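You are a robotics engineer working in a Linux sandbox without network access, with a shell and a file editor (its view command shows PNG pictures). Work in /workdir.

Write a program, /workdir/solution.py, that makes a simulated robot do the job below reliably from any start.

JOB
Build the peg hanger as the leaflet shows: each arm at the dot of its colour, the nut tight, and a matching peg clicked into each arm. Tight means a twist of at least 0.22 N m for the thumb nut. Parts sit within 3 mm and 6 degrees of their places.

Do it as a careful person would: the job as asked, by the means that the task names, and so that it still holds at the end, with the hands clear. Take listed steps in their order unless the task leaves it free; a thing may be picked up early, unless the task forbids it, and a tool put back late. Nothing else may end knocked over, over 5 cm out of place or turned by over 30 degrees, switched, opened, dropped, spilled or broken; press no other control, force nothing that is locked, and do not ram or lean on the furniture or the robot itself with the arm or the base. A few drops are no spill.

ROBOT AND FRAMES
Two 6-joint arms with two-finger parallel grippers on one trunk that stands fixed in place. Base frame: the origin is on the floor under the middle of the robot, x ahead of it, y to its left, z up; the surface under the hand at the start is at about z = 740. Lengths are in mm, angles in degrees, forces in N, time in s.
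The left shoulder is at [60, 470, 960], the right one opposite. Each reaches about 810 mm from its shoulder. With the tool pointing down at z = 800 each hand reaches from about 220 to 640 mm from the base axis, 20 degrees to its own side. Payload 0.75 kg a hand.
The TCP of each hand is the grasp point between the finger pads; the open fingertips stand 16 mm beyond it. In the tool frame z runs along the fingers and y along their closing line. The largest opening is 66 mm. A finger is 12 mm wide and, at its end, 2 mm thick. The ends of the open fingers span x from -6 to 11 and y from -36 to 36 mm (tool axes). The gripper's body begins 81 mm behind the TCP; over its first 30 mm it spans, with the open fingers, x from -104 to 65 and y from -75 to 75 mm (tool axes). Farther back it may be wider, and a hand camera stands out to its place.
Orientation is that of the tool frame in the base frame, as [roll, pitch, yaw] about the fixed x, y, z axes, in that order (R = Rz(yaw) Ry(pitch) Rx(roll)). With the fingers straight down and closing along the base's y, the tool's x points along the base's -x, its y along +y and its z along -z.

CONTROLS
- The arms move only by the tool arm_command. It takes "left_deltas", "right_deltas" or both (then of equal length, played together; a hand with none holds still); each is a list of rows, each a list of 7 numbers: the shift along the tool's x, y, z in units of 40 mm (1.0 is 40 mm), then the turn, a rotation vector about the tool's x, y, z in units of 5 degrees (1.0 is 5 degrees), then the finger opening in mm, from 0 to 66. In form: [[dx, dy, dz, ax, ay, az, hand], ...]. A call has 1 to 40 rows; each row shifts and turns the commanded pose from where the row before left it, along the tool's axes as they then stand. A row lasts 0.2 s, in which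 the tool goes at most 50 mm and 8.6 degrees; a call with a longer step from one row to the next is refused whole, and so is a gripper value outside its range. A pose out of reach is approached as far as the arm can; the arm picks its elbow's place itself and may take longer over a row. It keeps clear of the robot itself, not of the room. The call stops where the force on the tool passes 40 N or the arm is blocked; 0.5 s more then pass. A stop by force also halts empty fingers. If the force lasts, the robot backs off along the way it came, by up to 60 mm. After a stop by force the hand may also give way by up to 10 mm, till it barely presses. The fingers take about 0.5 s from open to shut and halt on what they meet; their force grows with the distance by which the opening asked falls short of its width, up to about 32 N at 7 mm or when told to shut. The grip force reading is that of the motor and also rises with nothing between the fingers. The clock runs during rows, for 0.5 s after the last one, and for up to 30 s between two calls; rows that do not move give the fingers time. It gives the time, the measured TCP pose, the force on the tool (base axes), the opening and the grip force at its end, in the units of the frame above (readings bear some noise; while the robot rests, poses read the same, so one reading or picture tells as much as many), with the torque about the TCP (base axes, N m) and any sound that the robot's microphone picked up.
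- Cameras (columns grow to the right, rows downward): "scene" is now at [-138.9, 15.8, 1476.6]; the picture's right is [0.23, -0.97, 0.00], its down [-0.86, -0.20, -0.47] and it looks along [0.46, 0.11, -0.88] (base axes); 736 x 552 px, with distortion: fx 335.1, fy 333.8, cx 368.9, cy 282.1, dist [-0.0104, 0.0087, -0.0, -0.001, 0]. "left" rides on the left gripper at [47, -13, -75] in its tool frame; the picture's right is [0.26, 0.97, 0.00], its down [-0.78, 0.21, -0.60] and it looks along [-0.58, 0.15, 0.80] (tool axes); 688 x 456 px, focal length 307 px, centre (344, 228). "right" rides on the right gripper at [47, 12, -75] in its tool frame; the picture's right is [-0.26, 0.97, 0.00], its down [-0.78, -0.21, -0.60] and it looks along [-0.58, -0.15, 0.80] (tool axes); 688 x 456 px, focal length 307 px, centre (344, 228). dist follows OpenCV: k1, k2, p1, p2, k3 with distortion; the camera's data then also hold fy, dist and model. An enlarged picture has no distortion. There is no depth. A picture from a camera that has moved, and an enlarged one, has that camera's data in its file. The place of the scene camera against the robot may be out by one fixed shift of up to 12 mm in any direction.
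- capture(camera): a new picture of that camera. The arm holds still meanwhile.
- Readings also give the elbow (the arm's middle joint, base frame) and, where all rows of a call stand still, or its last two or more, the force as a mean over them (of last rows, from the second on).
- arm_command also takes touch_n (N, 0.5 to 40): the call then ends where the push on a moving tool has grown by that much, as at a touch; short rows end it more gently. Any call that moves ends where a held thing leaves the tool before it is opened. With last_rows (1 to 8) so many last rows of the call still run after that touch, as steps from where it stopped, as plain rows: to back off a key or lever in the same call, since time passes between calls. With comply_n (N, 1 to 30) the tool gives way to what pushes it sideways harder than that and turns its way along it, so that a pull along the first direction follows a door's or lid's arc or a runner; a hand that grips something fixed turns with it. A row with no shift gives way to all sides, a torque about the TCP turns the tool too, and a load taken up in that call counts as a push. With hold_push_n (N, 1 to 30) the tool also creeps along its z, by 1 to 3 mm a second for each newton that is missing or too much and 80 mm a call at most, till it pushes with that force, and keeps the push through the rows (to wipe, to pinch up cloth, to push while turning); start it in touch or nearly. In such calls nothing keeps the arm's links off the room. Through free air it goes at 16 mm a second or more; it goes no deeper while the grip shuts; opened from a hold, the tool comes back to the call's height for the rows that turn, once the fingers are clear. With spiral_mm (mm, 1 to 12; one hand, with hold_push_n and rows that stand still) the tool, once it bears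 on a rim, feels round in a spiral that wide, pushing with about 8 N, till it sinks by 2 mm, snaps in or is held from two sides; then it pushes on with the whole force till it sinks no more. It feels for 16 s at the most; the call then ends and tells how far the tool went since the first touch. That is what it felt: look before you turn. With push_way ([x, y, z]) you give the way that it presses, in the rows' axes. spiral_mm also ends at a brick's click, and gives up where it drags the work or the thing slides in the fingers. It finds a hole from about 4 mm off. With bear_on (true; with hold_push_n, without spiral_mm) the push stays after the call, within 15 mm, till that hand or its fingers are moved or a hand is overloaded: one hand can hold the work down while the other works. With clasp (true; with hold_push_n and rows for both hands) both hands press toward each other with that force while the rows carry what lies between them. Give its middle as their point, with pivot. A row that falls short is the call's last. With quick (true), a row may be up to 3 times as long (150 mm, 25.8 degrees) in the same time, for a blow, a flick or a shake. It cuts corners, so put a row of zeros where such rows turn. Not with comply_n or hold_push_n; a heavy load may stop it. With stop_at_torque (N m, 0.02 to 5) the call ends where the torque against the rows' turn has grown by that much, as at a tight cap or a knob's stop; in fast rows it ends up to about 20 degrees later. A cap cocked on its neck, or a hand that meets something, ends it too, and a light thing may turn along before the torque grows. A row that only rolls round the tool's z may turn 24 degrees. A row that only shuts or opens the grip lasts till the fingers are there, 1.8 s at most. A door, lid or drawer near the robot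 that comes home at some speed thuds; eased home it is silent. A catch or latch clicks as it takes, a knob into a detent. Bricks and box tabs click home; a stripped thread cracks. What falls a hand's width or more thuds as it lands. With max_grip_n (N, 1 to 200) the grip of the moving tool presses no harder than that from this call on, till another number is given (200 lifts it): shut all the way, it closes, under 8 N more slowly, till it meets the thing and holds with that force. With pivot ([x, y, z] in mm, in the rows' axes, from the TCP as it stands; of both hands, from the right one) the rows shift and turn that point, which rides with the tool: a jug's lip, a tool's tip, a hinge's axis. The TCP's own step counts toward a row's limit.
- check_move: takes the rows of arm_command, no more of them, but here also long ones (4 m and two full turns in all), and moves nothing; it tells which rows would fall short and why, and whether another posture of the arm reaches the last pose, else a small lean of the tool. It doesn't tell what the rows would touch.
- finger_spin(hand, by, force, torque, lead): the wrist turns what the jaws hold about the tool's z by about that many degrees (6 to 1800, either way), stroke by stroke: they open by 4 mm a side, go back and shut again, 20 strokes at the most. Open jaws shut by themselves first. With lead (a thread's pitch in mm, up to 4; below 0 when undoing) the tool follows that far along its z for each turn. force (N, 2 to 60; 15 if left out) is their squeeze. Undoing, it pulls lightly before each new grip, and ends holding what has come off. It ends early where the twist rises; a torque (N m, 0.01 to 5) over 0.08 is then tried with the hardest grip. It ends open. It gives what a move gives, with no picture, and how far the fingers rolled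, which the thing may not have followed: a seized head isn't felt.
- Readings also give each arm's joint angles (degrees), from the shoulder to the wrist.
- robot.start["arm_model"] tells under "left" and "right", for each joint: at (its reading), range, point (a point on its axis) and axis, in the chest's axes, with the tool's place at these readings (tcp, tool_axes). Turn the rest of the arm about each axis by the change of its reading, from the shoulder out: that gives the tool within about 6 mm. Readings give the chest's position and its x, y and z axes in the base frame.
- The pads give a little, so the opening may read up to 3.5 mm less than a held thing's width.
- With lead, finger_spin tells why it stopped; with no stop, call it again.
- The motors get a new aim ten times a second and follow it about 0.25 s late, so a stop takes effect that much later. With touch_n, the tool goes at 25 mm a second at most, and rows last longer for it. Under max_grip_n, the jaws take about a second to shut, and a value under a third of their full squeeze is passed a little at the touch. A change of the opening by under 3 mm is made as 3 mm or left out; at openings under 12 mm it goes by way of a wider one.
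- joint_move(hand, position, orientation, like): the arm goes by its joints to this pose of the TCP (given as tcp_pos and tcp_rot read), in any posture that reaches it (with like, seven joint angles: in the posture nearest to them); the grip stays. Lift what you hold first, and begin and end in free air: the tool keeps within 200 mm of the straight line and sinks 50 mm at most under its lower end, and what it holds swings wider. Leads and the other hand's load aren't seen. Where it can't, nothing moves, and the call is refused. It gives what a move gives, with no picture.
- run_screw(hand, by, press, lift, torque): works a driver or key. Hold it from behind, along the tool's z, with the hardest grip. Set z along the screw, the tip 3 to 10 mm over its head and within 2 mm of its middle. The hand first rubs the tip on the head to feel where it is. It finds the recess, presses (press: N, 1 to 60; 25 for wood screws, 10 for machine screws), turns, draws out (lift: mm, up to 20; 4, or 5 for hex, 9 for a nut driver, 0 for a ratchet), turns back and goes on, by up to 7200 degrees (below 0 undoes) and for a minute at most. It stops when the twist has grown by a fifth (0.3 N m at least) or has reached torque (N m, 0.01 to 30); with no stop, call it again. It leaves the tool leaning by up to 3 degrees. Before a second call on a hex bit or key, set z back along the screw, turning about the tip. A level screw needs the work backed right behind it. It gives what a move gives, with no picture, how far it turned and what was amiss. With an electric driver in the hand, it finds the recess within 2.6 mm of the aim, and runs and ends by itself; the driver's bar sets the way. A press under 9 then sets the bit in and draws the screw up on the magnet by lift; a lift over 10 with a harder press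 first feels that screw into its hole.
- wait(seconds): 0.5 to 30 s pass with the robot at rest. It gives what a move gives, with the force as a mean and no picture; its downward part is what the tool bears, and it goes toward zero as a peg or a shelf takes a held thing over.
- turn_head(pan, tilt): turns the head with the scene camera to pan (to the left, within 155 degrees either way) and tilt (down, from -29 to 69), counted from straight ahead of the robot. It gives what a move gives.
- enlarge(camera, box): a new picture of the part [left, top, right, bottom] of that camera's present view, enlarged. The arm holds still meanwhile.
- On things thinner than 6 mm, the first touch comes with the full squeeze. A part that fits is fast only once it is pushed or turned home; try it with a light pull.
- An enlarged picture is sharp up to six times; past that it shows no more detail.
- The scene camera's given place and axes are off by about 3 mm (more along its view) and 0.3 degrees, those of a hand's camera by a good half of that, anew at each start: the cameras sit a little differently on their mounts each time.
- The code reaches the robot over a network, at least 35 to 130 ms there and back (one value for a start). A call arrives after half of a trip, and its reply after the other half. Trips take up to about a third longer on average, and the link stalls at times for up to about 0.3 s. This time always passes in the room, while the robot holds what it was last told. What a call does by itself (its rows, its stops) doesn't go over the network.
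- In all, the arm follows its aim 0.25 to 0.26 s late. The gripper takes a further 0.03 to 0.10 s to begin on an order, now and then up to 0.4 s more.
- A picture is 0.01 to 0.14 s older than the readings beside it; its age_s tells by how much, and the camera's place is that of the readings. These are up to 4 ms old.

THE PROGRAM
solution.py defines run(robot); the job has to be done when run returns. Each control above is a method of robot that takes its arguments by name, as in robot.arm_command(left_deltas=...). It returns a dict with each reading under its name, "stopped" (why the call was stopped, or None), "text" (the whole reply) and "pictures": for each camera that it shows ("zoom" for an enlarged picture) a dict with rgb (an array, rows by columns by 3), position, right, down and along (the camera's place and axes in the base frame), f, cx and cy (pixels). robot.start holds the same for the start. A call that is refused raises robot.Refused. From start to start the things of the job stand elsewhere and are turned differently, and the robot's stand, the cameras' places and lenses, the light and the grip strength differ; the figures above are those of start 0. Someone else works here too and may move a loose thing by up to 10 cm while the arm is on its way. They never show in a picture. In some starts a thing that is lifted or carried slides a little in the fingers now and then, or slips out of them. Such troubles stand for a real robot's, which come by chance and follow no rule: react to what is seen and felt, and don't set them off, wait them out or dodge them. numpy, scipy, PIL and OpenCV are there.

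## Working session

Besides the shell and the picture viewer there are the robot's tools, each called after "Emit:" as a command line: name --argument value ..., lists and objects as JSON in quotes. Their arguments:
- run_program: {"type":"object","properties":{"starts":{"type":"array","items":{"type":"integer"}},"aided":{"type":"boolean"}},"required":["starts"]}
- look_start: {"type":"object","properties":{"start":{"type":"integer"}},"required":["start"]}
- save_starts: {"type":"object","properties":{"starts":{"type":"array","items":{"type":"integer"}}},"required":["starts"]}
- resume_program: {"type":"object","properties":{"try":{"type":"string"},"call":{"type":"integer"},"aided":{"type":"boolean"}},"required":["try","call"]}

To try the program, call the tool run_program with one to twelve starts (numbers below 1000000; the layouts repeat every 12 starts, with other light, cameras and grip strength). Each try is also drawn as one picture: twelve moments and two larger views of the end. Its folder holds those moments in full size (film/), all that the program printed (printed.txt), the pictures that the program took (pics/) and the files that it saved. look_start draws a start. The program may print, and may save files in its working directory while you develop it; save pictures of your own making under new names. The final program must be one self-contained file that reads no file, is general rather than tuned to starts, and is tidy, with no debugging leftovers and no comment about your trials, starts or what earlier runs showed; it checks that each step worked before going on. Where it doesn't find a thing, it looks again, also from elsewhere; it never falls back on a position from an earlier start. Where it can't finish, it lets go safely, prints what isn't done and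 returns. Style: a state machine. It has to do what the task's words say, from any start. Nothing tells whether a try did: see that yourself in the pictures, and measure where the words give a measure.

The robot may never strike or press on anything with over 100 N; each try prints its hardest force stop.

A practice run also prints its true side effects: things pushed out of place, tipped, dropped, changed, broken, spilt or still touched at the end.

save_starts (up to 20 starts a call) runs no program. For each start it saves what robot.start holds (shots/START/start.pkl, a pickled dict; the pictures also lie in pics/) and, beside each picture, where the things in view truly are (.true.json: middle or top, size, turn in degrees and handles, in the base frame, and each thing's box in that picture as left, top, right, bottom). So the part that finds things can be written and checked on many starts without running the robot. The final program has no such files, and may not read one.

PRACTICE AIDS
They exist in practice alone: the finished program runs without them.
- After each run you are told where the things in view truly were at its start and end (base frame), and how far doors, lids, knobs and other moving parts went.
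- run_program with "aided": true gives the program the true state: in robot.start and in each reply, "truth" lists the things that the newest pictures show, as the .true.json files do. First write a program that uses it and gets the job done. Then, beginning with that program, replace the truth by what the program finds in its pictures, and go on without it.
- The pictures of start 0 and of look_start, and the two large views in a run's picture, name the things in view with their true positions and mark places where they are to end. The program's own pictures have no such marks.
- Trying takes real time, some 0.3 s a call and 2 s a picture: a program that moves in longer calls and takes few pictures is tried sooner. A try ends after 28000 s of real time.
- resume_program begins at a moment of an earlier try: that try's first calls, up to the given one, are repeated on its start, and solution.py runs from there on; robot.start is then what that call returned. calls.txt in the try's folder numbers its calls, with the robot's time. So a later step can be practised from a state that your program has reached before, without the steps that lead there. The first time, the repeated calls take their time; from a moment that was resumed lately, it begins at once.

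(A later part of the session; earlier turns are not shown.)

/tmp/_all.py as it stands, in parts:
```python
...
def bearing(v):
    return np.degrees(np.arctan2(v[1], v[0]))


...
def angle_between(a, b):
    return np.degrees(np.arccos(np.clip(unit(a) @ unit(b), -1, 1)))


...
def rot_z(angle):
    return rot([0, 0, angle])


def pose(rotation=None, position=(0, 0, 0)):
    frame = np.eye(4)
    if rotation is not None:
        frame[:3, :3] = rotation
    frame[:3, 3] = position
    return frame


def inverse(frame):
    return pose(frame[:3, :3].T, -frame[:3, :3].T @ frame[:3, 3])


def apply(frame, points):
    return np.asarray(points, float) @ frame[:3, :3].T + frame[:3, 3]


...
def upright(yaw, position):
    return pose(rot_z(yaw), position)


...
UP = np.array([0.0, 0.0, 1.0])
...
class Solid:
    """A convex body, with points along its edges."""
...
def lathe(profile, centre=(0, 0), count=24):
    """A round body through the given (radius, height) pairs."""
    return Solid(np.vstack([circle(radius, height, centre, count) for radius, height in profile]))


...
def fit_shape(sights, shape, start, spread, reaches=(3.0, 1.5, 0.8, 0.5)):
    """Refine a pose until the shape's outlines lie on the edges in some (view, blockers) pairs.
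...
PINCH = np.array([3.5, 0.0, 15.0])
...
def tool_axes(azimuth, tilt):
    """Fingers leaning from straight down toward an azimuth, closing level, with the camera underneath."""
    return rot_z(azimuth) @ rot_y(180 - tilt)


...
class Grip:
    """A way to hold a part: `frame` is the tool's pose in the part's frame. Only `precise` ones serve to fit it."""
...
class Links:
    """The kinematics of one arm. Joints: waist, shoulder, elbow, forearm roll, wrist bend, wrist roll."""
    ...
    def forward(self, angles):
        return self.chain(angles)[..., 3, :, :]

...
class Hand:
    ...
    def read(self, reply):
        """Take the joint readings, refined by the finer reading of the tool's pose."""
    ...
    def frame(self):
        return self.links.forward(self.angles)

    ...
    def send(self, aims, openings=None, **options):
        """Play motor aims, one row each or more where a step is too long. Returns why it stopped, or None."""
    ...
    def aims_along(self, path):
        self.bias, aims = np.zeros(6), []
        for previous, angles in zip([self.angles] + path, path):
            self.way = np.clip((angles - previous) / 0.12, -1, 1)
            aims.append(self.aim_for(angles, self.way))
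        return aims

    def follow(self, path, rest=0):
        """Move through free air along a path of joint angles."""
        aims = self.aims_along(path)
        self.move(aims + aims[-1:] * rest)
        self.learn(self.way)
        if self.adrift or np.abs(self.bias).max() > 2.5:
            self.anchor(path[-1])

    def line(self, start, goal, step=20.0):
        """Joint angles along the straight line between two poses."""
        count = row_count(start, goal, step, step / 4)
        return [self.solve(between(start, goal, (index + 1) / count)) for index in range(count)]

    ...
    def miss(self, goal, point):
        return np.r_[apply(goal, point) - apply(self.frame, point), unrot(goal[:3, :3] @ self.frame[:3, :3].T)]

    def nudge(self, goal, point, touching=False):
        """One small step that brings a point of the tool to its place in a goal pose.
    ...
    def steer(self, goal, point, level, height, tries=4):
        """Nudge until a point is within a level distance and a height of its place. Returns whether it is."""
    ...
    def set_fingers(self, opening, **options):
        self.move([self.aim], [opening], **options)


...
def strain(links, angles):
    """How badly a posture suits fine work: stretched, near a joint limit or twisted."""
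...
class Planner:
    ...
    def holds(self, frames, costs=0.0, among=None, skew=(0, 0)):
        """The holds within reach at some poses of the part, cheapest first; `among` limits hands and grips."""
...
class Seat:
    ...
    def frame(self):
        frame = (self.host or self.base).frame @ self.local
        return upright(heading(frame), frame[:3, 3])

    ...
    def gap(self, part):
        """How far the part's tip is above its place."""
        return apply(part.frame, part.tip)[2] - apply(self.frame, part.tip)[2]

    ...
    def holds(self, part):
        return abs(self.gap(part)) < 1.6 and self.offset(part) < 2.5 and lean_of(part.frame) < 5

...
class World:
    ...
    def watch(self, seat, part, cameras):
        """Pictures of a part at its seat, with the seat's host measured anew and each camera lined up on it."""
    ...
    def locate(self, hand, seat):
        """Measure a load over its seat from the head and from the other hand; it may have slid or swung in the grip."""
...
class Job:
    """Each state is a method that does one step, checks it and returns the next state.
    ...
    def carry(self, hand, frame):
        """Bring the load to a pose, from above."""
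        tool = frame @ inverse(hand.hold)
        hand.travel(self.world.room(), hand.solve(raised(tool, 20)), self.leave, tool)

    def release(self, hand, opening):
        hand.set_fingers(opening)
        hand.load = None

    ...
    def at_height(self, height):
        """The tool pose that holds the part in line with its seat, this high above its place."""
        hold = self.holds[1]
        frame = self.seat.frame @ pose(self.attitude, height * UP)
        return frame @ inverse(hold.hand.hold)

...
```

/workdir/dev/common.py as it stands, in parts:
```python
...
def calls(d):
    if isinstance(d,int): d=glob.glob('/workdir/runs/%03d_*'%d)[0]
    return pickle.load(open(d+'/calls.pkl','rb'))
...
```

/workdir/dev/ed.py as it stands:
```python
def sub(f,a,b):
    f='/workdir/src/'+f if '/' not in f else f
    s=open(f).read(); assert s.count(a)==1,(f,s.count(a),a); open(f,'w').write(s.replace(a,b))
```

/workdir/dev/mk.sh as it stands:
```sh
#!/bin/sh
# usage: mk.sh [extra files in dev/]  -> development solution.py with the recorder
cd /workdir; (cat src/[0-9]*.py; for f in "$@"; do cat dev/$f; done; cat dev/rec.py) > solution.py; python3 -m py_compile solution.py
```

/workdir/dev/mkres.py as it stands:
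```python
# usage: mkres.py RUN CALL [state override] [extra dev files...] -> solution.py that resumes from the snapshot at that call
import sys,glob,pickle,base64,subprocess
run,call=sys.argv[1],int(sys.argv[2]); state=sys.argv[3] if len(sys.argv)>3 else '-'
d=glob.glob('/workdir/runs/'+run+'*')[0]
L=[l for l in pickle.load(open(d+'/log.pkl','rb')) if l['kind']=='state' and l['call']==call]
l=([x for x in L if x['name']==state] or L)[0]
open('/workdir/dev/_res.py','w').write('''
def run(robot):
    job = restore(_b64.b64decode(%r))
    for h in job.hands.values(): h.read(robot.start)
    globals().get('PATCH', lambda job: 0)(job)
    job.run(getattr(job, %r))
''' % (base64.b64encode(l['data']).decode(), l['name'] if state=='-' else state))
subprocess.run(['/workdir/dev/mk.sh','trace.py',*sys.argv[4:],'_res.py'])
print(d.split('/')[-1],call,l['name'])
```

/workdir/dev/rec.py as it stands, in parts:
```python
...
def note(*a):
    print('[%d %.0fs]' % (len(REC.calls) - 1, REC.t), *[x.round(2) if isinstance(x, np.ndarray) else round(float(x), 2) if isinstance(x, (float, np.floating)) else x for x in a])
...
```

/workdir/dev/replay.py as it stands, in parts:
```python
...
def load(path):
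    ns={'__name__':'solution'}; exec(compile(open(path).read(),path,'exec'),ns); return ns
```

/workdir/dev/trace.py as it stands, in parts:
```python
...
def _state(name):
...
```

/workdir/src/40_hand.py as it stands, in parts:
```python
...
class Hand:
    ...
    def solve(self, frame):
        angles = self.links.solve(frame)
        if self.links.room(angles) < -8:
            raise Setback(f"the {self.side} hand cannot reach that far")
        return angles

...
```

View /workdir/m1.png

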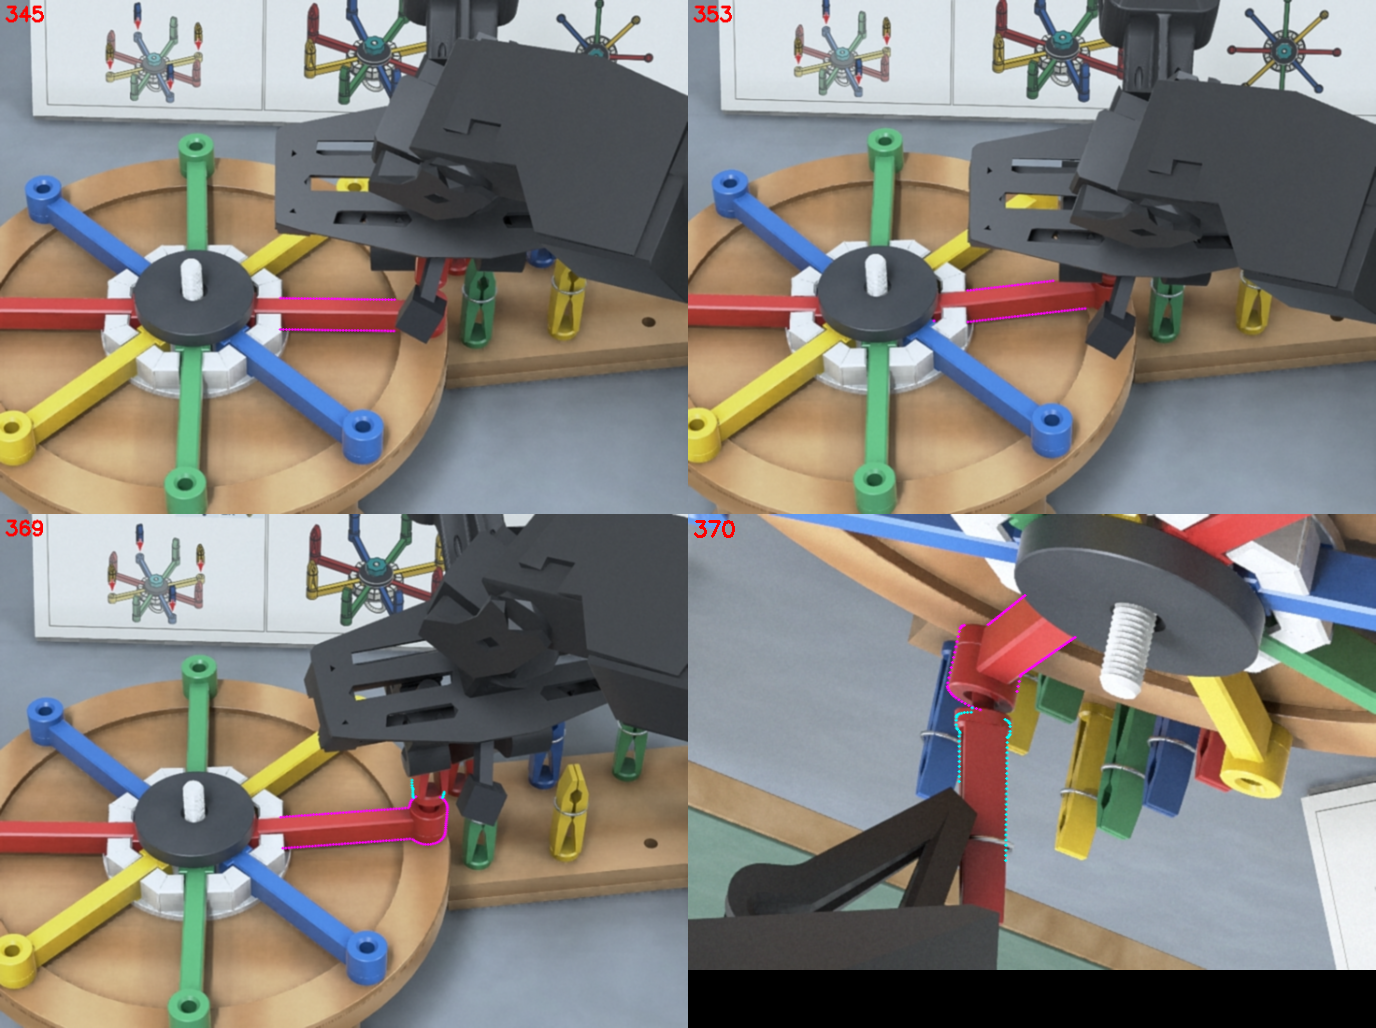

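```bash
cd /workdir/dev; python3 - <<'E'
from ed import sub
sub('20_parts', '''    solids = [Solid([(sx * (half - bx), sy * (5.3 - by), z - (bz if z == 60 else 0))
                     for half, z in ((7.08, 3.1), (6.26, 47.5), (2.87, 60)) for sx in (1, -1) for sy in (1, -1)
                     for bx, by, bz in ((0.4, 0, 0.4), (0, 0.4, 0.4), (0.4, 0.4, 0))]),
              lathe([(7.6, 0), (7.6, 2.8), (6.8, 3.6)], count=20),''','''    solids = [Solid([(sx * (half - bx), sy * (6.05 - by), z - (bz if z == 60 else 0))
                     for half, z in ((7.62, 4), (7.07, 46.8), (3.12, 60)) for sx in (1, -1) for sy in (1, -1)
                     for bx, by, bz in ((0.4, 0, 0.4), (0, 0.4, 0.4), (0.4, 0.4, 0))]),
              lathe([(8, 0), (8, 3.2), (7.2, 4)], count=20),''')
sub('20_parts', '''    grips = [Grip((0, 0, z), tool_axes(azimuth + flip, tilt), width, cost)
             for azimuth, z, width, cost in ((0, 51, 10.6, 0.2), (0, 34, 10.6, 0), (0, 22, 10.6, 0.2),
                                             (90, 44, 12.6, 0.2), (90, 22, 13.5, 0.2))''','''    grips = [Grip(rot_z(azimuth + flip) @ (0.8, 0, z), tool_axes(azimuth + flip, tilt), width, cost)
             for azimuth, z, width, cost in ((0, 50, 12.1, 0.6), (0, 32, 12.1, 0), (0, 20, 12.1, 0.2),
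                                             (90, 41, 14.4, 0.2), (90, 20, 15.0, 0))''')
sub('40_hand','''        return sound in self.reply["text"]''','''        return sound in str(self.reply.get("heard"))''')
E
cat ed.py; cat > x5.py <<'E'

def exp(self):
    hold, seat, part = self.holds[1], self.seat, self.part
    hand, goal = hold.hand, inverse(seat.frame) @ hold.frame
    self.attitude, self.rest = goal[:3, :3], goal[2, 3]
    self.carry(hand, seat.frame @ pose(self.attitude, (seat.entry + 16) * UP))
    self.world.locate(hand, seat)
    hand.follow(hand.line(hand.frame, self.at_height(seat.entry + 8), 6))
    hand.nudge(self.at_height(seat.entry + 5), hand.tip)
    self.world.locate(hand, seat)
    hand.steer(self.at_height(seat.entry + 2), hand.tip, 0.6, 1.0, 3)
    for depth in (5, 9, 13, 17):
        hand.nudge(self.at_height(seat.entry - depth), hand.tip, touching=True)
        note('gap', seat.gap(part), hand.reply.get('heard'))
        if seat.gap(part) > seat.entry - depth + 5: break
    self.world.locate(hand, seat)
    note('azimuth', bearing(hand.frame[:3, 2]), 'to hub', bearing(seat.frame[:3, 3] - hand.links.shoulder), 'tilt', angle_between(hand.frame[:3, 2], -UP), 'hold', apply(inverse(hand.hold), PINCH))
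    self.mark()
def mark(self):
    return None
Job.exp = exp; Job.mark = mark
_state('mark')
E
python3 mkres.py 020_start3 71 exp x5.py
```

```text
def sub(f,a,b):
    f='/workdir/src/'+f if '/' not in f else f
    s=open(f).read(); assert s.count(a)==1,(f,s.count(a),a); open(f,'w').write(s.replace(a,b))
020_start3 71 insertTraceback (most recent call last):
  File "<stdin>", line 2, in <module>
  File "/workdir/dev/ed.py", line 3, in sub
    s=open(f).read(); assert s.count(a)==1,(f,s.count(a),a); open(f,'w').write(s.replace(a,b))
      ~~~~^^^
FileNotFoundError: [Errno 2] No such file or directory: '/workdir/src/20_parts'
```

Emit:
resume_program --try "020_start3" --call 71

```text
start 3: the program ran to its end; ended at 120 s after 16 calls; force stops 0; side effects: ph nut is still touched; picture: runs/021_start3/film.png
truly, at the start (base frame, mm): hanger arm middle [583.0, 184.0, 749.0], turned -2.0 degrees; hanger arm middle [361.0, 14.0, 749.0], turned 28.0 degrees; hanger arm middle [269.0, 269.0, 749.0], turned -166.0 degrees; hanger arm middle [495.0, 293.0, 749.0], turned -5.0 degrees; hanger arm middle [459.0, 234.0, 749.0], turned 1.0 degrees; hanger arm middle [742.0, 320.0, 749.0], turned -141.0 degrees; hanger arm middle [522.0, 95.0, 749.0], turned -24.0 degrees; hanger arm middle [366.0, 127.0, 749.0], turned 8.0 degrees; clamping disc middle [371.0, -255.0, 744.0], turned 102.0 degrees; swivel peg middle [536.0, -281.0, 785.0], turned -89.0 degrees; swivel peg middle [593.0, -328.0, 785.0], turned -89.0 degrees; swivel peg middle [534.0, -185.0, 785.0], turned -89.0 degrees; swivel peg middle [591.0, -232.0, 785.0], turned -89.0 degrees; swivel peg middle [590.0, -184.0, 785.0], turned -89.0 degrees; swivel peg middle [535.0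, -233.0, 785.0], turned -89.0 degrees; swivel peg middle [592.0, -280.0, 785.0], turned -89.0 degrees
truly, at the end (base frame, mm): hanger arm middle [583.0, 184.0, 749.0], turned -2.0 degrees; hanger arm middle [361.0, 14.0, 749.0], turned 28.0 degrees; hanger arm middle [269.0, 269.0, 749.0], turned -166.0 degrees; hanger arm middle [495.0, 293.0, 749.0], turned -5.0 degrees; hanger arm middle [459.0, 234.0, 749.0], turned 1.0 degrees; hanger arm middle [742.0, 320.0, 749.0], turned -141.0 degrees; hanger arm middle [522.0, 95.0, 749.0], turned -24.0 degrees; hanger arm middle [366.0, 127.0, 749.0], turned 8.0 degrees; clamping disc middle [520.0, -51.0, 838.0], turned 101.0 degrees; swivel peg middle [536.0, -281.0, 785.0], turned -89.0 degrees; swivel peg middle [593.0, -328.0, 785.0], turned -89.0 degrees; swivel peg middle [534.0, -185.0, 785.0], turned -89.0 degrees; swivel peg middle [591.0, -232.0, 785.0], turned -89.0 degrees; swivel peg middle [590.0, -184.0, 785.0], turned -89.0 degrees; swivel peg middle [535.0, -233.0, 785.0], turned -89.0 degrees; swivel peg middle [592.0, -280.0, 785.0], turned -89.0 degrees
0.    0.01 -0.04 -0.08]
[3 112s]    fit l dark 192 0.39 62 [-0.06 -0.25  0.02 -0.25 -0.12 -0.01]
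[3 112s]    fit s+l teal 336 0.82 78 [-0.3  -2.37  0.8   0.57 -0.79 -0.51]
[3 112s]    located tip [ 2.01 -3.75 36.62] turn [ 0.45 -1.19 -0.57]
[4 113s]    follow 2 [ 0.47 -1.94  0.21 -0.34 -0.12 -0.06] bias [ 0.08  0.18 -0.14  0.62 -0.   -0.35]
[5 114s]    nudge [ 0.47  0.44  2.57  0.31 -0.12  0.04] dq [ 0.03  0.27 -0.04  1.48 -0.22 -1.22] way [ 1  1 -1  1 -1 -1] bias [ 0.17  0.34 -0.1   0.05 -0.13  0.16] Fz 2.1
[6 114s]    fit s dark 192 0.64 64 [-0.06  0.03  0.    0.02 -0.02  0.04]
[7 114s]    fit l dark 192 0.37 57 [-0.07 -0.22 -0.01 -0.27 -0.09 -0.  ]
[7 114s]    fit s+l teal 336 0.85 82 [ 0.04  0.24 -0.12  0.17 -0.22 -0.52]
[7 114s]    located tip [ 0.56  0.66 26.45] turn [ 0.49 -0.34 -0.53]
[8 115s]    nudge [ 0.24  0.55  0.96  0.31 -0.39  0.01] dq [-0.07  0.48 -0.    0.6   0.05 -1.18] way [-1  1 -1  1  1 -1] bias [ 0.19  0.37 -0.1  -0.38 -0.08  0.7 ] Fz 2.2
[9 116s]    nudge [-0.51 -1.38 -1.83 -0.25  0.37 -0.41] dq [-0.02  0.14 -0.1  -1.29  0.37  1.7 ] way [-1  1 -1 -1  1  1] bias [ 0.17  0.36 -0.22  0.35 -0.07 -0.36] Fz 1.2
[10 117s]    nudge [-0.25  0.11 -1.34 -0.08  0.21  0.09] dq [-0.01  0.2  -0.38  0.41  0.31 -0.71] way [-1  1 -1  1  1 -1] bias [ 0.17  0.16 -0.09  0.28 -0.28 -0.28] Fz 0.8
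[11 118s]    nudge! [ 1.3   0.34  2.24 -0.26 -0.25  0.21] dq [ 0.03  0.46 -0.11  0.19 -0.51 -0.7 ] way [-1  1 -1  1 -1 -1] bias [ 0.17  0.16 -0.09  0.28 -0.28 -0.28] Fz 3.6
[11 118s] gap 16.24 None
[12 118s]    nudge! [ 1.54  0.6   1.89 -0.22 -0.06  0.05] dq [ 0.    0.49 -0.    0.53 -0.3  -0.38] way [-1  1 -1  1  1 -1] bias [ 0.17  0.16 -0.09  0.28 -0.28 -0.28] Fz 0.6
[12 118s] gap 11.89 None
[13 119s]    nudge! [ 1.    0.68  3.55 -0.27  0.04  0.21] dq [-0.    0.23  0.03  0.28  0.01 -0.4 ] way [-1  1 -1  1  1 -1] bias [ 0.17  0.16 -0.09  0.28 -0.28 -0.28] Fz 1.9
[13 119s] gap 9.55 None
[14 120s]    nudge! [ 1.35  1.12  7.34 -0.08 -0.    0.31] dq [-0.05  0.11 -0.07  0.48  0.01 -0.51] way [-1  1 -1  1  1 -1] bias [ 0.17  0.16 -0.09  0.28 -0.28 -0.28] Fz 5.2
[14 120s] gap 9.34 None
[15 120s]    fit s dark 192 0.74 66 [ 0.92  0.51  0.   -0.   -0.01 -0.2 ]
[16 120s]    fit l dark 192 0.27 45 [ 0.38 -2.04 -0.77 -0.02  0.21  0.01]
[16 120s]    fit s+l teal 336 0.75 72 [-0.12  0.07  0.17  0.02 -0.14 -0.39]
[16 120s]    located tip [0.28 0.72 9.5 ] turn [-0.06 -0.15  0.11]
[16 120s] azimuth 67.95 to hub 42.01 tilt 44.43 hold [1.67 5.3  7.1 ]
[16 120s] == mark
real time 28
```

```bash
cd /workdir/dev; python3 - <<'E'
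from ed import sub
sub('20_parts.py', '''    solids = [Solid([(sx * (half - bx), sy * (5.3 - by), z - (bz if z == 60 else 0))
                     for half, z in ((7.08, 3.1), (6.26, 47.5), (2.87, 60)) for sx in (1, -1) for sy in (1, -1)
                     for bx, by, bz in ((0.4, 0, 0.4), (0, 0.4, 0.4), (0.4, 0.4, 0))]),
              lathe([(7.6, 0), (7.6, 2.8), (6.8, 3.6)], count=20),''','''    solids = [Solid([(sx * (half - bx), sy * (6.05 - by), z - (bz if z == 60 else 0))
                     for half, z in ((7.62, 4), (7.07, 46.8), (3.12, 60)) for sx in (1, -1) for sy in (1, -1)
                     for bx, by, bz in ((0.4, 0, 0.4), (0, 0.4, 0.4), (0.4, 0.4, 0))]),
              lathe([(8, 0), (8, 3.2), (7.2, 4)], count=20),''')
sub('20_parts.py', '''    grips = [Grip((0, 0, z), tool_axes(azimuth + flip, tilt), width, cost)
             for azimuth, z, width, cost in ((0, 51, 10.6, 0.2), (0, 34, 10.6, 0), (0, 22, 10.6, 0.2),
                                             (90, 44, 12.6, 0.2), (90, 22, 13.5, 0.2))''','''    grips = [Grip(rot_z(azimuth + flip) @ (0.8, 0, z), tool_axes(azimuth + flip, tilt), width, cost)
             for azimuth, z, width, cost in ((0, 50, 12.1, 0.6), (0, 32, 12.1, 0), (0, 20, 12.1, 0.2),
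                                             (90, 41, 14.4, 0.2), (90, 20, 15.0, 0))''')
sub('40_hand.py','''        return sound in self.reply["text"]''','''        return sound in str(self.reply.get("heard"))''')
E
cat > v24.py <<'E'
from common import *
import glob,json
for s in range(12):
    T=json.load(open(f'/workdir/shots/{s}/pics/000_scene.true.json'))['things']
    print(s,[t['centre'] for t in T if 'hub' in t['name']][:1],end=' ')
print()
for x,y in [(520,0),(520,-60),(520,60),(575,0),(575,60),(575,-60)]:
    Lk=Links('right'); a0=bearing(np.array([x,y,0])-Lk.shoulder)
    for tilt in (40,45,50,55,60):
        az=np.arange(-90,91,11.25)
        fr=np.array([upright(a0+a,(x,y,845))@Grip((1,0,9),tool_axes(0,tilt),34,0).frame for a in az])
        print(x,y,tilt,' '.join('%4.1f'%c if c<99 else '   -' for c in strain(Lk,Lk.solve(fr))))
E
python3 v24.py
```

```text
0 [] 1 [] 2 [] 3 [] 4 [] 5 [] 6 [] 7 [] 8 [] 9 [] 10 [] 11 [] 
520 0 40    -    -    -  7.8  2.6  1.2  0.7  0.4  0.0  0.4  0.7  1.2  2.6  7.8    -    -    -
520 0 45    -    -    -  4.9  2.0  1.0  0.7  0.8  1.0  0.8  0.7  1.0  2.0  4.9    -    -    -
520 0 50    -    -    -  4.0  1.6  1.0  1.0  2.8    -  2.8  1.0  1.0  1.6  4.0    -    -    -
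520 0 55    -    -    -  3.5  1.5  1.2  1.3    -    -    -  1.3  1.2  1.5  3.5    -    -    -
520 0 60    -    -    -  3.2  1.5  1.4  1.5  4.0    -  4.0  1.5  1.4  1.5  3.2    -    -    -
520 -60 40    -    -  3.5  1.5  0.9  0.8  0.7  0.6  0.5  0.6  0.7  0.8  0.9  1.5  3.5    -    -
520 -60 45    -    -  3.2  1.4  1.0  1.0  0.9  2.1    -  2.1  0.9  1.0  1.0  1.4  3.2    -    -
520 -60 50    -    -  3.0  1.3  1.1  1.2  1.3    -    -    -  1.3  1.2  1.1  1.3  3.0    -    -
520 -60 55    -    -  2.8  1.3  1.3  1.3  1.5    -    -    -  1.5  1.3  1.3  1.3  2.8    -    -
520 -60 60    -    -  2.8  1.4  1.4  1.5  1.7  2.8    -  2.8  1.7  1.5  1.4  1.4  2.8    -    -
520 60 40    -    -    -    -    -    -  3.3  2.0  1.5  2.0  3.3    -    -    -    -    -    -
520 60 45    -    -    -    -    -  4.0  2.0  1.1  0.6  1.1  2.0  4.0    -    -    -    -    -
520 60 50    -    -    -    -    -  2.8  1.4  1.1  1.5  1.1  1.4  2.8    -    -    -    -    -
520 60 55    -    -    -    -  5.9  2.2  1.3  2.9    -  2.9  1.3  2.2  5.9    -    -    -    -
520 60 60    -    -    -    -  4.7  1.9  1.4    -    -    -  1.4  1.9  4.7    -    -    -    -
575 0 40    -    -    -    -    -  5.7  2.7  1.7  1.2  1.7  2.7  5.7    -    -    -    -    -
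575 0 45    -    -    -    -    -  3.4  1.7  0.9  0.5  0.9  1.7  3.4    -    -    -    -    -
575 0 50    -    -    -    -  6.9  2.4  1.3  1.1  1.8  1.1  1.3  2.4  6.9    -    -    -    -
575 0 55    -    -    -    -  4.7  1.9  1.2  3.1    -  3.1  1.2  1.9  4.7    -    -    -    -
575 0 60    -    -    -    -  3.9  1.7  1.3    -    -    -  1.3  1.7  3.9    -    -    -    -
575 60 40    -    -    -    -    -    -    -    -    -    -    -    -    -    -    -    -    -
575 60 45    -    -    -    -    -    -    -  6.8  4.7  6.8    -    -    -    -    -    -    -
575 60 50    -    -    -    -    -    -  6.1  3.1  2.3  3.1  6.1    -    -    -    -    -    -
575 60 55    -    -    -    -    -    -  3.6  2.3  2.9  2.3  3.6    -    -    -    -    -    -
575 60 60    -    -    -    -    -  7.5  2.8  3.6    -  3.6  2.8  7.5    -    -    -    -    -
575 -60 40    -    -    -    -  2.6  1.3  0.7  0.4  0.0  0.4  0.7  1.3  2.6    -    -    -    -
575 -60 45    -    -    -  5.1  2.0  1.0  0.7  0.8  1.0  0.8  0.7  1.0  2.0  5.1    -    -    -
575 -60 50    -    -    -  4.1  1.7  1.0  1.0  2.7    -  2.7  1.0  1.0  1.7  4.1    -    -    -
575 -60 55    -    -    -  3.6  1.5  1.2  1.3    -    -    -  1.3  1.2  1.5  3.6    -    -    -
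575 -60 60    -    -    -  3.3  1.5  1.4  1.5  4.0    -  4.0  1.5  1.4  1.5  3.3    -    -    -
```

```bash
cd /workdir/dev; cat > x6.py <<'E'

def turning(self, hand, azimuth, tilt, gap):
    return upright(azimuth, self.seat.frame[:3, 3] + gap * UP) @ Grip((1, 0, 10), tool_axes(0, tilt), 0, 0).frame
def exp(self):
    hold, seat, part = self.holds[1], self.seat, self.part
    hand = hold.hand
    gap = seat.gap(part)
    self.release(hand, 48)
    a0 = bearing(seat.frame[:3, 3] - hand.links.shoulder)
    hand.follow(hand.line(hand.frame, turning(self, hand, a0 + 22.5, 42, gap), 10))
    for n in range(70):
        path = [hand.solve(turning(self, hand, a0 + a, 42, gap)) for a in np.linspace(22.5, -22.5, 7)]
        if n:
            hand.set_fingers(46)
            hand.follow(path[-2::-1], 1)
        m0 = -hand.miss(hand.links.forward(path[0]), PINCH)
        hand.set_fingers(0); w0 = hand.width
        aims = hand.aims_along(path[1:])
        st = hand.send(aims, stop_at_torque=0.3)
        note('stroke', n, m0[:3], w0, hand.width, -hand.miss(hand.links.forward(path[-1]), PINCH), hand.moment, hand.reply.get('heard') or '', st or '')
        if n % 4 == 3 or st or hand.miss(hand.links.forward(path[-1]), PINCH)[5] < -5:
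            sights = self.world.watch(seat, part, ('scene', 'left'))
            start = upright(bearing(hand.frame[:3, 2]) + 22.5, seat.frame[:3, 3] + gap * UP)
            fit = fit_shape(sights, part.shape, start, (0.7, 0.7, 1.5, 1, 1, 10))
            part.frame = fit.frame; gap = seat.gap(part); note('gap', gap, fit.share)
            self.mark()
            if st or hand.miss(hand.links.forward(path[-1]), PINCH)[5] < -5: break
def mark(self):
    return None
Job.exp = exp; Job.mark = mark
_state('mark')
VERBOSE = 0
E
python3 mkres.py 021_start3 16 exp x6.py
```

```text
021_start3 16 mark
```

Emit:
resume_program --try "021_start3" --call 16

```text
start 3: the program ran to its end; ended at 518 s after 316 calls; force stops 0; side effects: none; picture: runs/022_start3/film.png
truly, at the start (base frame, mm): hanger arm middle [583.0, 184.0, 749.0], turned -2.0 degrees; hanger arm middle [361.0, 14.0, 749.0], turned 28.0 degrees; hanger arm middle [269.0, 269.0, 749.0], turned -166.0 degrees; hanger arm middle [495.0, 293.0, 749.0], turned -5.0 degrees; hanger arm middle [459.0, 234.0, 749.0], turned 1.0 degrees; hanger arm middle [742.0, 320.0, 749.0], turned -141.0 degrees; hanger arm middle [522.0, 95.0, 749.0], turned -24.0 degrees; hanger arm middle [366.0, 127.0, 749.0], turned 8.0 degrees; clamping disc middle [371.0, -255.0, 744.0], turned 102.0 degrees; swivel peg middle [536.0, -281.0, 785.0], turned -89.0 degrees; swivel peg middle [593.0, -328.0, 785.0], turned -89.0 degrees; swivel peg middle [534.0, -185.0, 785.0], turned -89.0 degrees; swivel peg middle [591.0, -232.0, 785.0], turned -89.0 degrees; swivel peg middle [590.0, -184.0, 785.0], turned -89.0 degrees; swivel peg middle [535.0, -233.0, 785.0], turned -89.0 degrees; swivel peg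 middle [592.0, -280.0, 785.0], turned -89.0 degrees
truly, at the end (base frame, mm): hanger arm middle [583.0, 184.0, 749.0], turned -2.0 degrees; hanger arm middle [361.0, 14.0, 749.0], turned 28.0 degrees; hanger arm middle [269.0, 269.0, 749.0], turned -166.0 degrees; hanger arm middle [495.0, 293.0, 749.0], turned -5.0 degrees; hanger arm middle [459.0, 234.0, 749.0], turned 1.0 degrees; hanger arm middle [742.0, 320.0, 749.0], turned -141.0 degrees; hanger arm middle [522.0, 95.0, 749.0], turned -24.0 degrees; hanger arm middle [366.0, 127.0, 749.0], turned 8.0 degrees; clamping disc middle [371.0, -255.0, 744.0], turned 102.0 degrees; swivel peg middle [536.0, -281.0, 785.0], turned -89.0 degrees; swivel peg middle [593.0, -328.0, 785.0], turned -89.0 degrees; swivel peg middle [534.0, -185.0, 785.0], turned -89.0 degrees; swivel peg middle [591.0, -232.0, 785.0], turned -89.0 degrees; swivel peg middle [590.0, -184.0, 785.0], turned -89.0 degrees; swivel peg middle [535.0, -233.0, 785.0], turned -89.0 degrees; swivel peg middle [592.0, -280.0, 785.0], turned -89.0 degrees
.35  4.63 -5.72  0.36 -0.2   0.33] [ 0.17 -0.06  0.05]  
[281 465s]    fingers 46 46.5 [-0.83 -1.35 -0.65 -0.4   0.3  -0.23]
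[283 468s]    fingers 0 0.0 [ 0.19  0.49  0.41  0.14 -0.14  0.32]
[284 470s] stroke 62 [ 2.44  3.01 -6.53] 0.0 0.0 [ 0.83  4.41 -5.36  0.69 -0.19  0.15] [ 0.15 -0.04  0.06]  
[285 472s]    fingers 46 46.5 [-0.58 -0.39 -0.06 -0.3   0.08 -0.24]
[287 475s]    fingers 0 0.0 [-0.14  0.49  0.3   0.1  -0.07  0.19]
[288 477s] stroke 63 [ 3.28  3.67 -5.45] 0.0 0.0 [ 1.81  5.23 -5.5   0.45 -0.18  0.27] [ 0.18 -0.05  0.1 ]  
[289 477s]    fit s dark 192 0.24 36 [-5.33  1.17 -0.01 -0.    0.01  0.04]
[290 477s]    fit l dark 192 0.07 9 [ 1.19  1.6  -2.72 -0.02 -0.    0.  ]
[290 477s]    fit s+l teal 336 0.0 0 [0. 0. 0. 0. 0. 0.]
[290 477s] gap 152.75 0.0
[290 477s] == mark
[291 479s]    fingers 46 46.5 [-0.51 -1.25 -0.89 -0.45  0.24 -0.18]
[293 482s]    fingers 0 0.0 [ 0.09  0.34  0.51  0.09 -0.15  0.31]
[294 484s] stroke 64 [ 2.77  3.83 -6.43] 0.0 0.0 [ 2.31  4.58 -5.59  0.45 -0.21  0.42] [ 0.18 -0.09  0.08]  
[295 486s]    fingers 46 46.5 [-0.45 -0.88 -0.68 -0.29  0.22 -0.22]
[297 489s]    fingers 0 0.0 [0.02 0.14 0.25 0.12 0.24 0.23]
[298 490s] stroke 65 [ 2.96  4.21 -6.32] 0.0 0.0 [ 2.69  5.22 -6.68  0.44 -0.18  0.38] [ 0.14 -0.05  0.07]  
[299 492s]    fingers 46 46.5 [-0.57 -0.69 -0.67 -0.3   0.21 -0.24]
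[301 495s]    fingers 0 0.0 [0.45 0.01 0.05 0.05 0.05 0.18]
[302 497s] stroke 66 [ 2.88  3.47 -6.81] 0.0 0.0 [ 2.36  4.34 -6.18  0.51 -0.27  0.32] [ 0.12 -0.05  0.08]  
[303 499s]    fingers 46 45.8 [ 0.15 -0.89  0.16 -0.42 -0.05 -0.25]
[305 502s]    fingers 0 0.0 [-0.25  0.64  0.44  0.11 -0.12  0.33]
[306 504s] stroke 67 [ 3.53  3.85 -6.47] 0.0 0.0 [ 2.8   4.58 -6.37  0.71 -0.21  0.37] [ 0.14 -0.07  0.08]  
[307 504s]    fit s dark 192 0.24 36 [-5.38  1.21 -0.01 -0.01  0.01  0.19]
[308 504s]    fit l dark 192 0.08 10 [ 1.13  1.73 -2.85 -0.01  0.01  0.01]
[308 504s]    fit s+l teal 336 0.0 0 [0. 0. 0. 0. 0. 0.]
[308 504s] gap 152.75 0.0
[308 504s] == mark
[309 506s]    fingers 46 46.5 [-0.4  -0.71 -0.43 -0.28  0.13 -0.13]
[311 509s]    fingers 0 0.0 [0.55 0.05 0.09 0.13 0.08 0.22]
[312 511s] stroke 68 [ 2.58  4.52 -6.93] 0.0 0.0 [ 2.19  4.93 -5.85  0.69 -0.24  0.4 ] [ 0.18 -0.08  0.09]  
[313 513s]    fingers 46 45.8 [ 0.42 -1.25 -0.14 -0.36 -0.08 -0.28]
[315 516s]    fingers 0 0.0 [-0.34  0.52  1.05 -0.02  0.14  0.37]
[316 518s] stroke 69 [ 2.38  3.55 -7.22] 0.0 0.0 [ 1.94  5.73 -7.3   0.56 -0.33  0.11] [ 0.19 -0.07  0.08]  
real time 559
```

```bash
cd /workdir; tail -3 runs/021_start3/calls.txt | cut -c1-150; cd dev; python3 - <<'E'
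from ed import sub
sub('/workdir/dev/mkres.py',"print(d.split('/')[-1],call,l['name'])","""n=len(pickle.load(open(d+'/calls.pkl','rb')))-1
last=int(open(d+'/calls.txt').read().strip().split('\\n')[-1].split()[0].strip(':.'))
print(d.split('/')[-1],'resume with call',call+last-n,l['name'])""")
sub('/workdir/dev/x6.py',"hand.set_fingers(0); w0 = hand.width","hand.set_fingers(0); w0 = hand.width\n        if w0 < 20: return None")
E
python3 mkres.py 021_start3 16 exp x6.py
```

```text
85 119.8 s arm_command
86 119.9 s enlarge
87 120.0 s enlarge
021_start3 resume with call 87 mark
```

Emit:
resume_program --try "021_start3" --call 87

```text
start 3: the program ran to its end; ended at 449 s after 208 calls; force stops 0; side effects: none; picture: runs/023_start3/film.png
truly, at the start (base frame, mm): hanger arm middle [583.0, 184.0, 749.0], turned -2.0 degrees; hanger arm middle [361.0, 14.0, 749.0], turned 28.0 degrees; hanger arm middle [269.0, 269.0, 749.0], turned -166.0 degrees; hanger arm middle [495.0, 293.0, 749.0], turned -5.0 degrees; hanger arm middle [459.0, 234.0, 749.0], turned 1.0 degrees; hanger arm middle [742.0, 320.0, 749.0], turned -141.0 degrees; hanger arm middle [522.0, 95.0, 749.0], turned -24.0 degrees; hanger arm middle [366.0, 127.0, 749.0], turned 8.0 degrees; clamping disc middle [371.0, -255.0, 744.0], turned 102.0 degrees; swivel peg middle [536.0, -281.0, 785.0], turned -89.0 degrees; swivel peg middle [593.0, -328.0, 785.0], turned -89.0 degrees; swivel peg middle [534.0, -185.0, 785.0], turned -89.0 degrees; swivel peg middle [591.0, -232.0, 785.0], turned -89.0 degrees; swivel peg middle [590.0, -184.0, 785.0], turned -89.0 degrees; swivel peg middle [535.0, -233.0, 785.0], turned -89.0 degrees; swivel peg middle [592.0, -280.0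, 785.0], turned -89.0 degrees
truly, at the end (base frame, mm): hanger arm middle [583.0, 184.0, 749.0], turned -2.0 degrees; hanger arm middle [361.0, 14.0, 749.0], turned 28.0 degrees; hanger arm middle [269.0, 269.0, 749.0], turned -166.0 degrees; hanger arm middle [495.0, 293.0, 749.0], turned -5.0 degrees; hanger arm middle [459.0, 234.0, 749.0], turned 1.0 degrees; hanger arm middle [742.0, 320.0, 749.0], turned -141.0 degrees; hanger arm middle [522.0, 95.0, 749.0], turned -24.0 degrees; hanger arm middle [366.0, 127.0, 749.0], turned 8.0 degrees; clamping disc middle [520.0, -49.0, 837.0], turned 86.0 degrees; swivel peg middle [536.0, -281.0, 785.0], turned -89.0 degrees; swivel peg middle [593.0, -328.0, 785.0], turned -89.0 degrees; swivel peg middle [534.0, -185.0, 785.0], turned -89.0 degrees; swivel peg middle [591.0, -232.0, 785.0], turned -89.0 degrees; swivel peg middle [590.0, -184.0, 785.0], turned -89.0 degrees; swivel peg middle [535.0, -233.0, 785.0], turned -89.0 degrees; swivel peg middle [592.0, -280.0, 785.0], turned -89.0 degrees
]
[178 405s] stroke 39 [-4.45 -3.46  4.6 ] 30.8 29.7 [-6.19  0.2   9.37  0.68 -0.21 -0.03] [0.26 0.04 0.09]  
[179 405s]    fit s dark 192 0.29 12 [-0.99 -1.76 -0.01  0.01 -0.   -0.15]
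[180 405s]    fit l dark 192 0.36 47 [ 2.45 -0.5  -0.14 -0.16  0.3  -0.  ]
[180 405s]    fit s+l teal 336 0.72 49 [ 1.31 -0.46 -0.91 -0.31  1.26  3.65]
[180 405s] gap 2.56 0.72
[180 405s] == mark
[181 407s]    fingers 46 45.8 [-0.18 -0.13 -0.16 -0.19 -0.05 -0.17]
[183 410s]    fingers 0 33.6 [ 1.38 -0.01  0.44 -0.01  0.1  -0.38]
[184 412s] stroke 40 [-5.09 -2.93  4.58] 33.6 33.6 [-6.23 -1.53  3.64  0.02  0.02 -0.2 ] [0.21 0.03 0.1 ]  
[185 414s]    fingers 46 45.8 [-0.29  0.08 -0.01 -0.11  0.05 -0.18]
[187 418s]    fingers 0 30.4 [ 2.61 -2.37  1.81  0.29  0.23 -0.17]
[188 420s] stroke 41 [-4.55 -2.25  5.42] 30.4 29.7 [-6.32  0.4   9.44  0.74 -0.11 -0.33] [0.32 0.19 0.11]  
[189 422s]    fingers 46 45.8 [-0.23 -0.13  0.08 -0.16 -0.02 -0.23]
[191 425s]    fingers 0 33.6 [ 1.13 -0.16  0.15  0.22 -0.09  0.33]
[192 427s] stroke 42 [-5.11 -2.66  4.86] 33.6 33.6 [-6.34 -1.39  3.66  0.08 -0.01  0.18] [ 0.23 -0.06  0.11]  
[193 429s]    fingers 46 45.8 [-0.24 -0.06 -0.1  -0.18  0.05 -0.06]
[195 432s]    fingers 0 30.4 [ 2.52 -1.92  2.11  0.27  0.07  0.01]
[196 433s] stroke 43 [-4.78 -2.76  4.91] 30.4 29.7 [-7.36  1.06  9.45  0.78 -0.33 -0.25] [0.35 0.13 0.08]  
[197 433s]    fit s dark 192 0.3 12 [-0.41 -0.62 -0.    0.   -0.    0.21]
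[198 433s]    fit l dark 192 0.1 11 [ 0.86  0.32 -1.9   0.11 -0.07  0.02]
[198 433s]    fit s+l teal 336 0.73 54 [ 1.37 -0.51  0.21 -0.61  2.42  2.91]
[198 433s] gap 2.76 0.73
[198 433s] == mark
[199 436s]    fingers 46 45.5 [-0.11  0.01  0.09 -0.17 -0.09 -0.16]
[201 439s]    fingers 0 30.4 [ 2.5  -2.84  1.4   0.17  0.16 -0.19]
[202 441s] stroke 44 [-4.71 -2.35  4.82] 30.4 29.7 [-7.14  0.24  8.25  0.77 -0.16 -0.1 ] [0.3  0.14 0.09]  
[203 443s]    fingers 46 45.5 [-0.29 -0.01 -0.11 -0.09  0.09 -0.2 ]
[205 446s]    fingers 0 29.7 [ 2.65 -0.87  3.19  0.17 -0.05  0.1 ]
[206 449s] stroke 45 [-4.51 -3.14  5.56] 29.7 0.0 [-1.34 -4.07  9.97 -0.04 -0.51 -0.18] [ 0.1  -0.07  0.1 ]  stopped in row 6 (right hand): the held thing left the tool; the commanded pose is now the measured one
[207 449s]    fit s dark 192 0.89 42 [ 0.77  2.01  0.01 -0.    0.    0.25]
[208 449s]    fit l dark 192 0.36 53 [ 0.69 -2.12 -0.92  0.02  0.07  0.  ]
[208 449s]    fit s+l teal 336 0.46 37 [-0.68  0.19 -1.27  1.4   0.19 -2.18]
[208 449s] gap 1.5 0.46
[208 449s] == mark
real time 828
```

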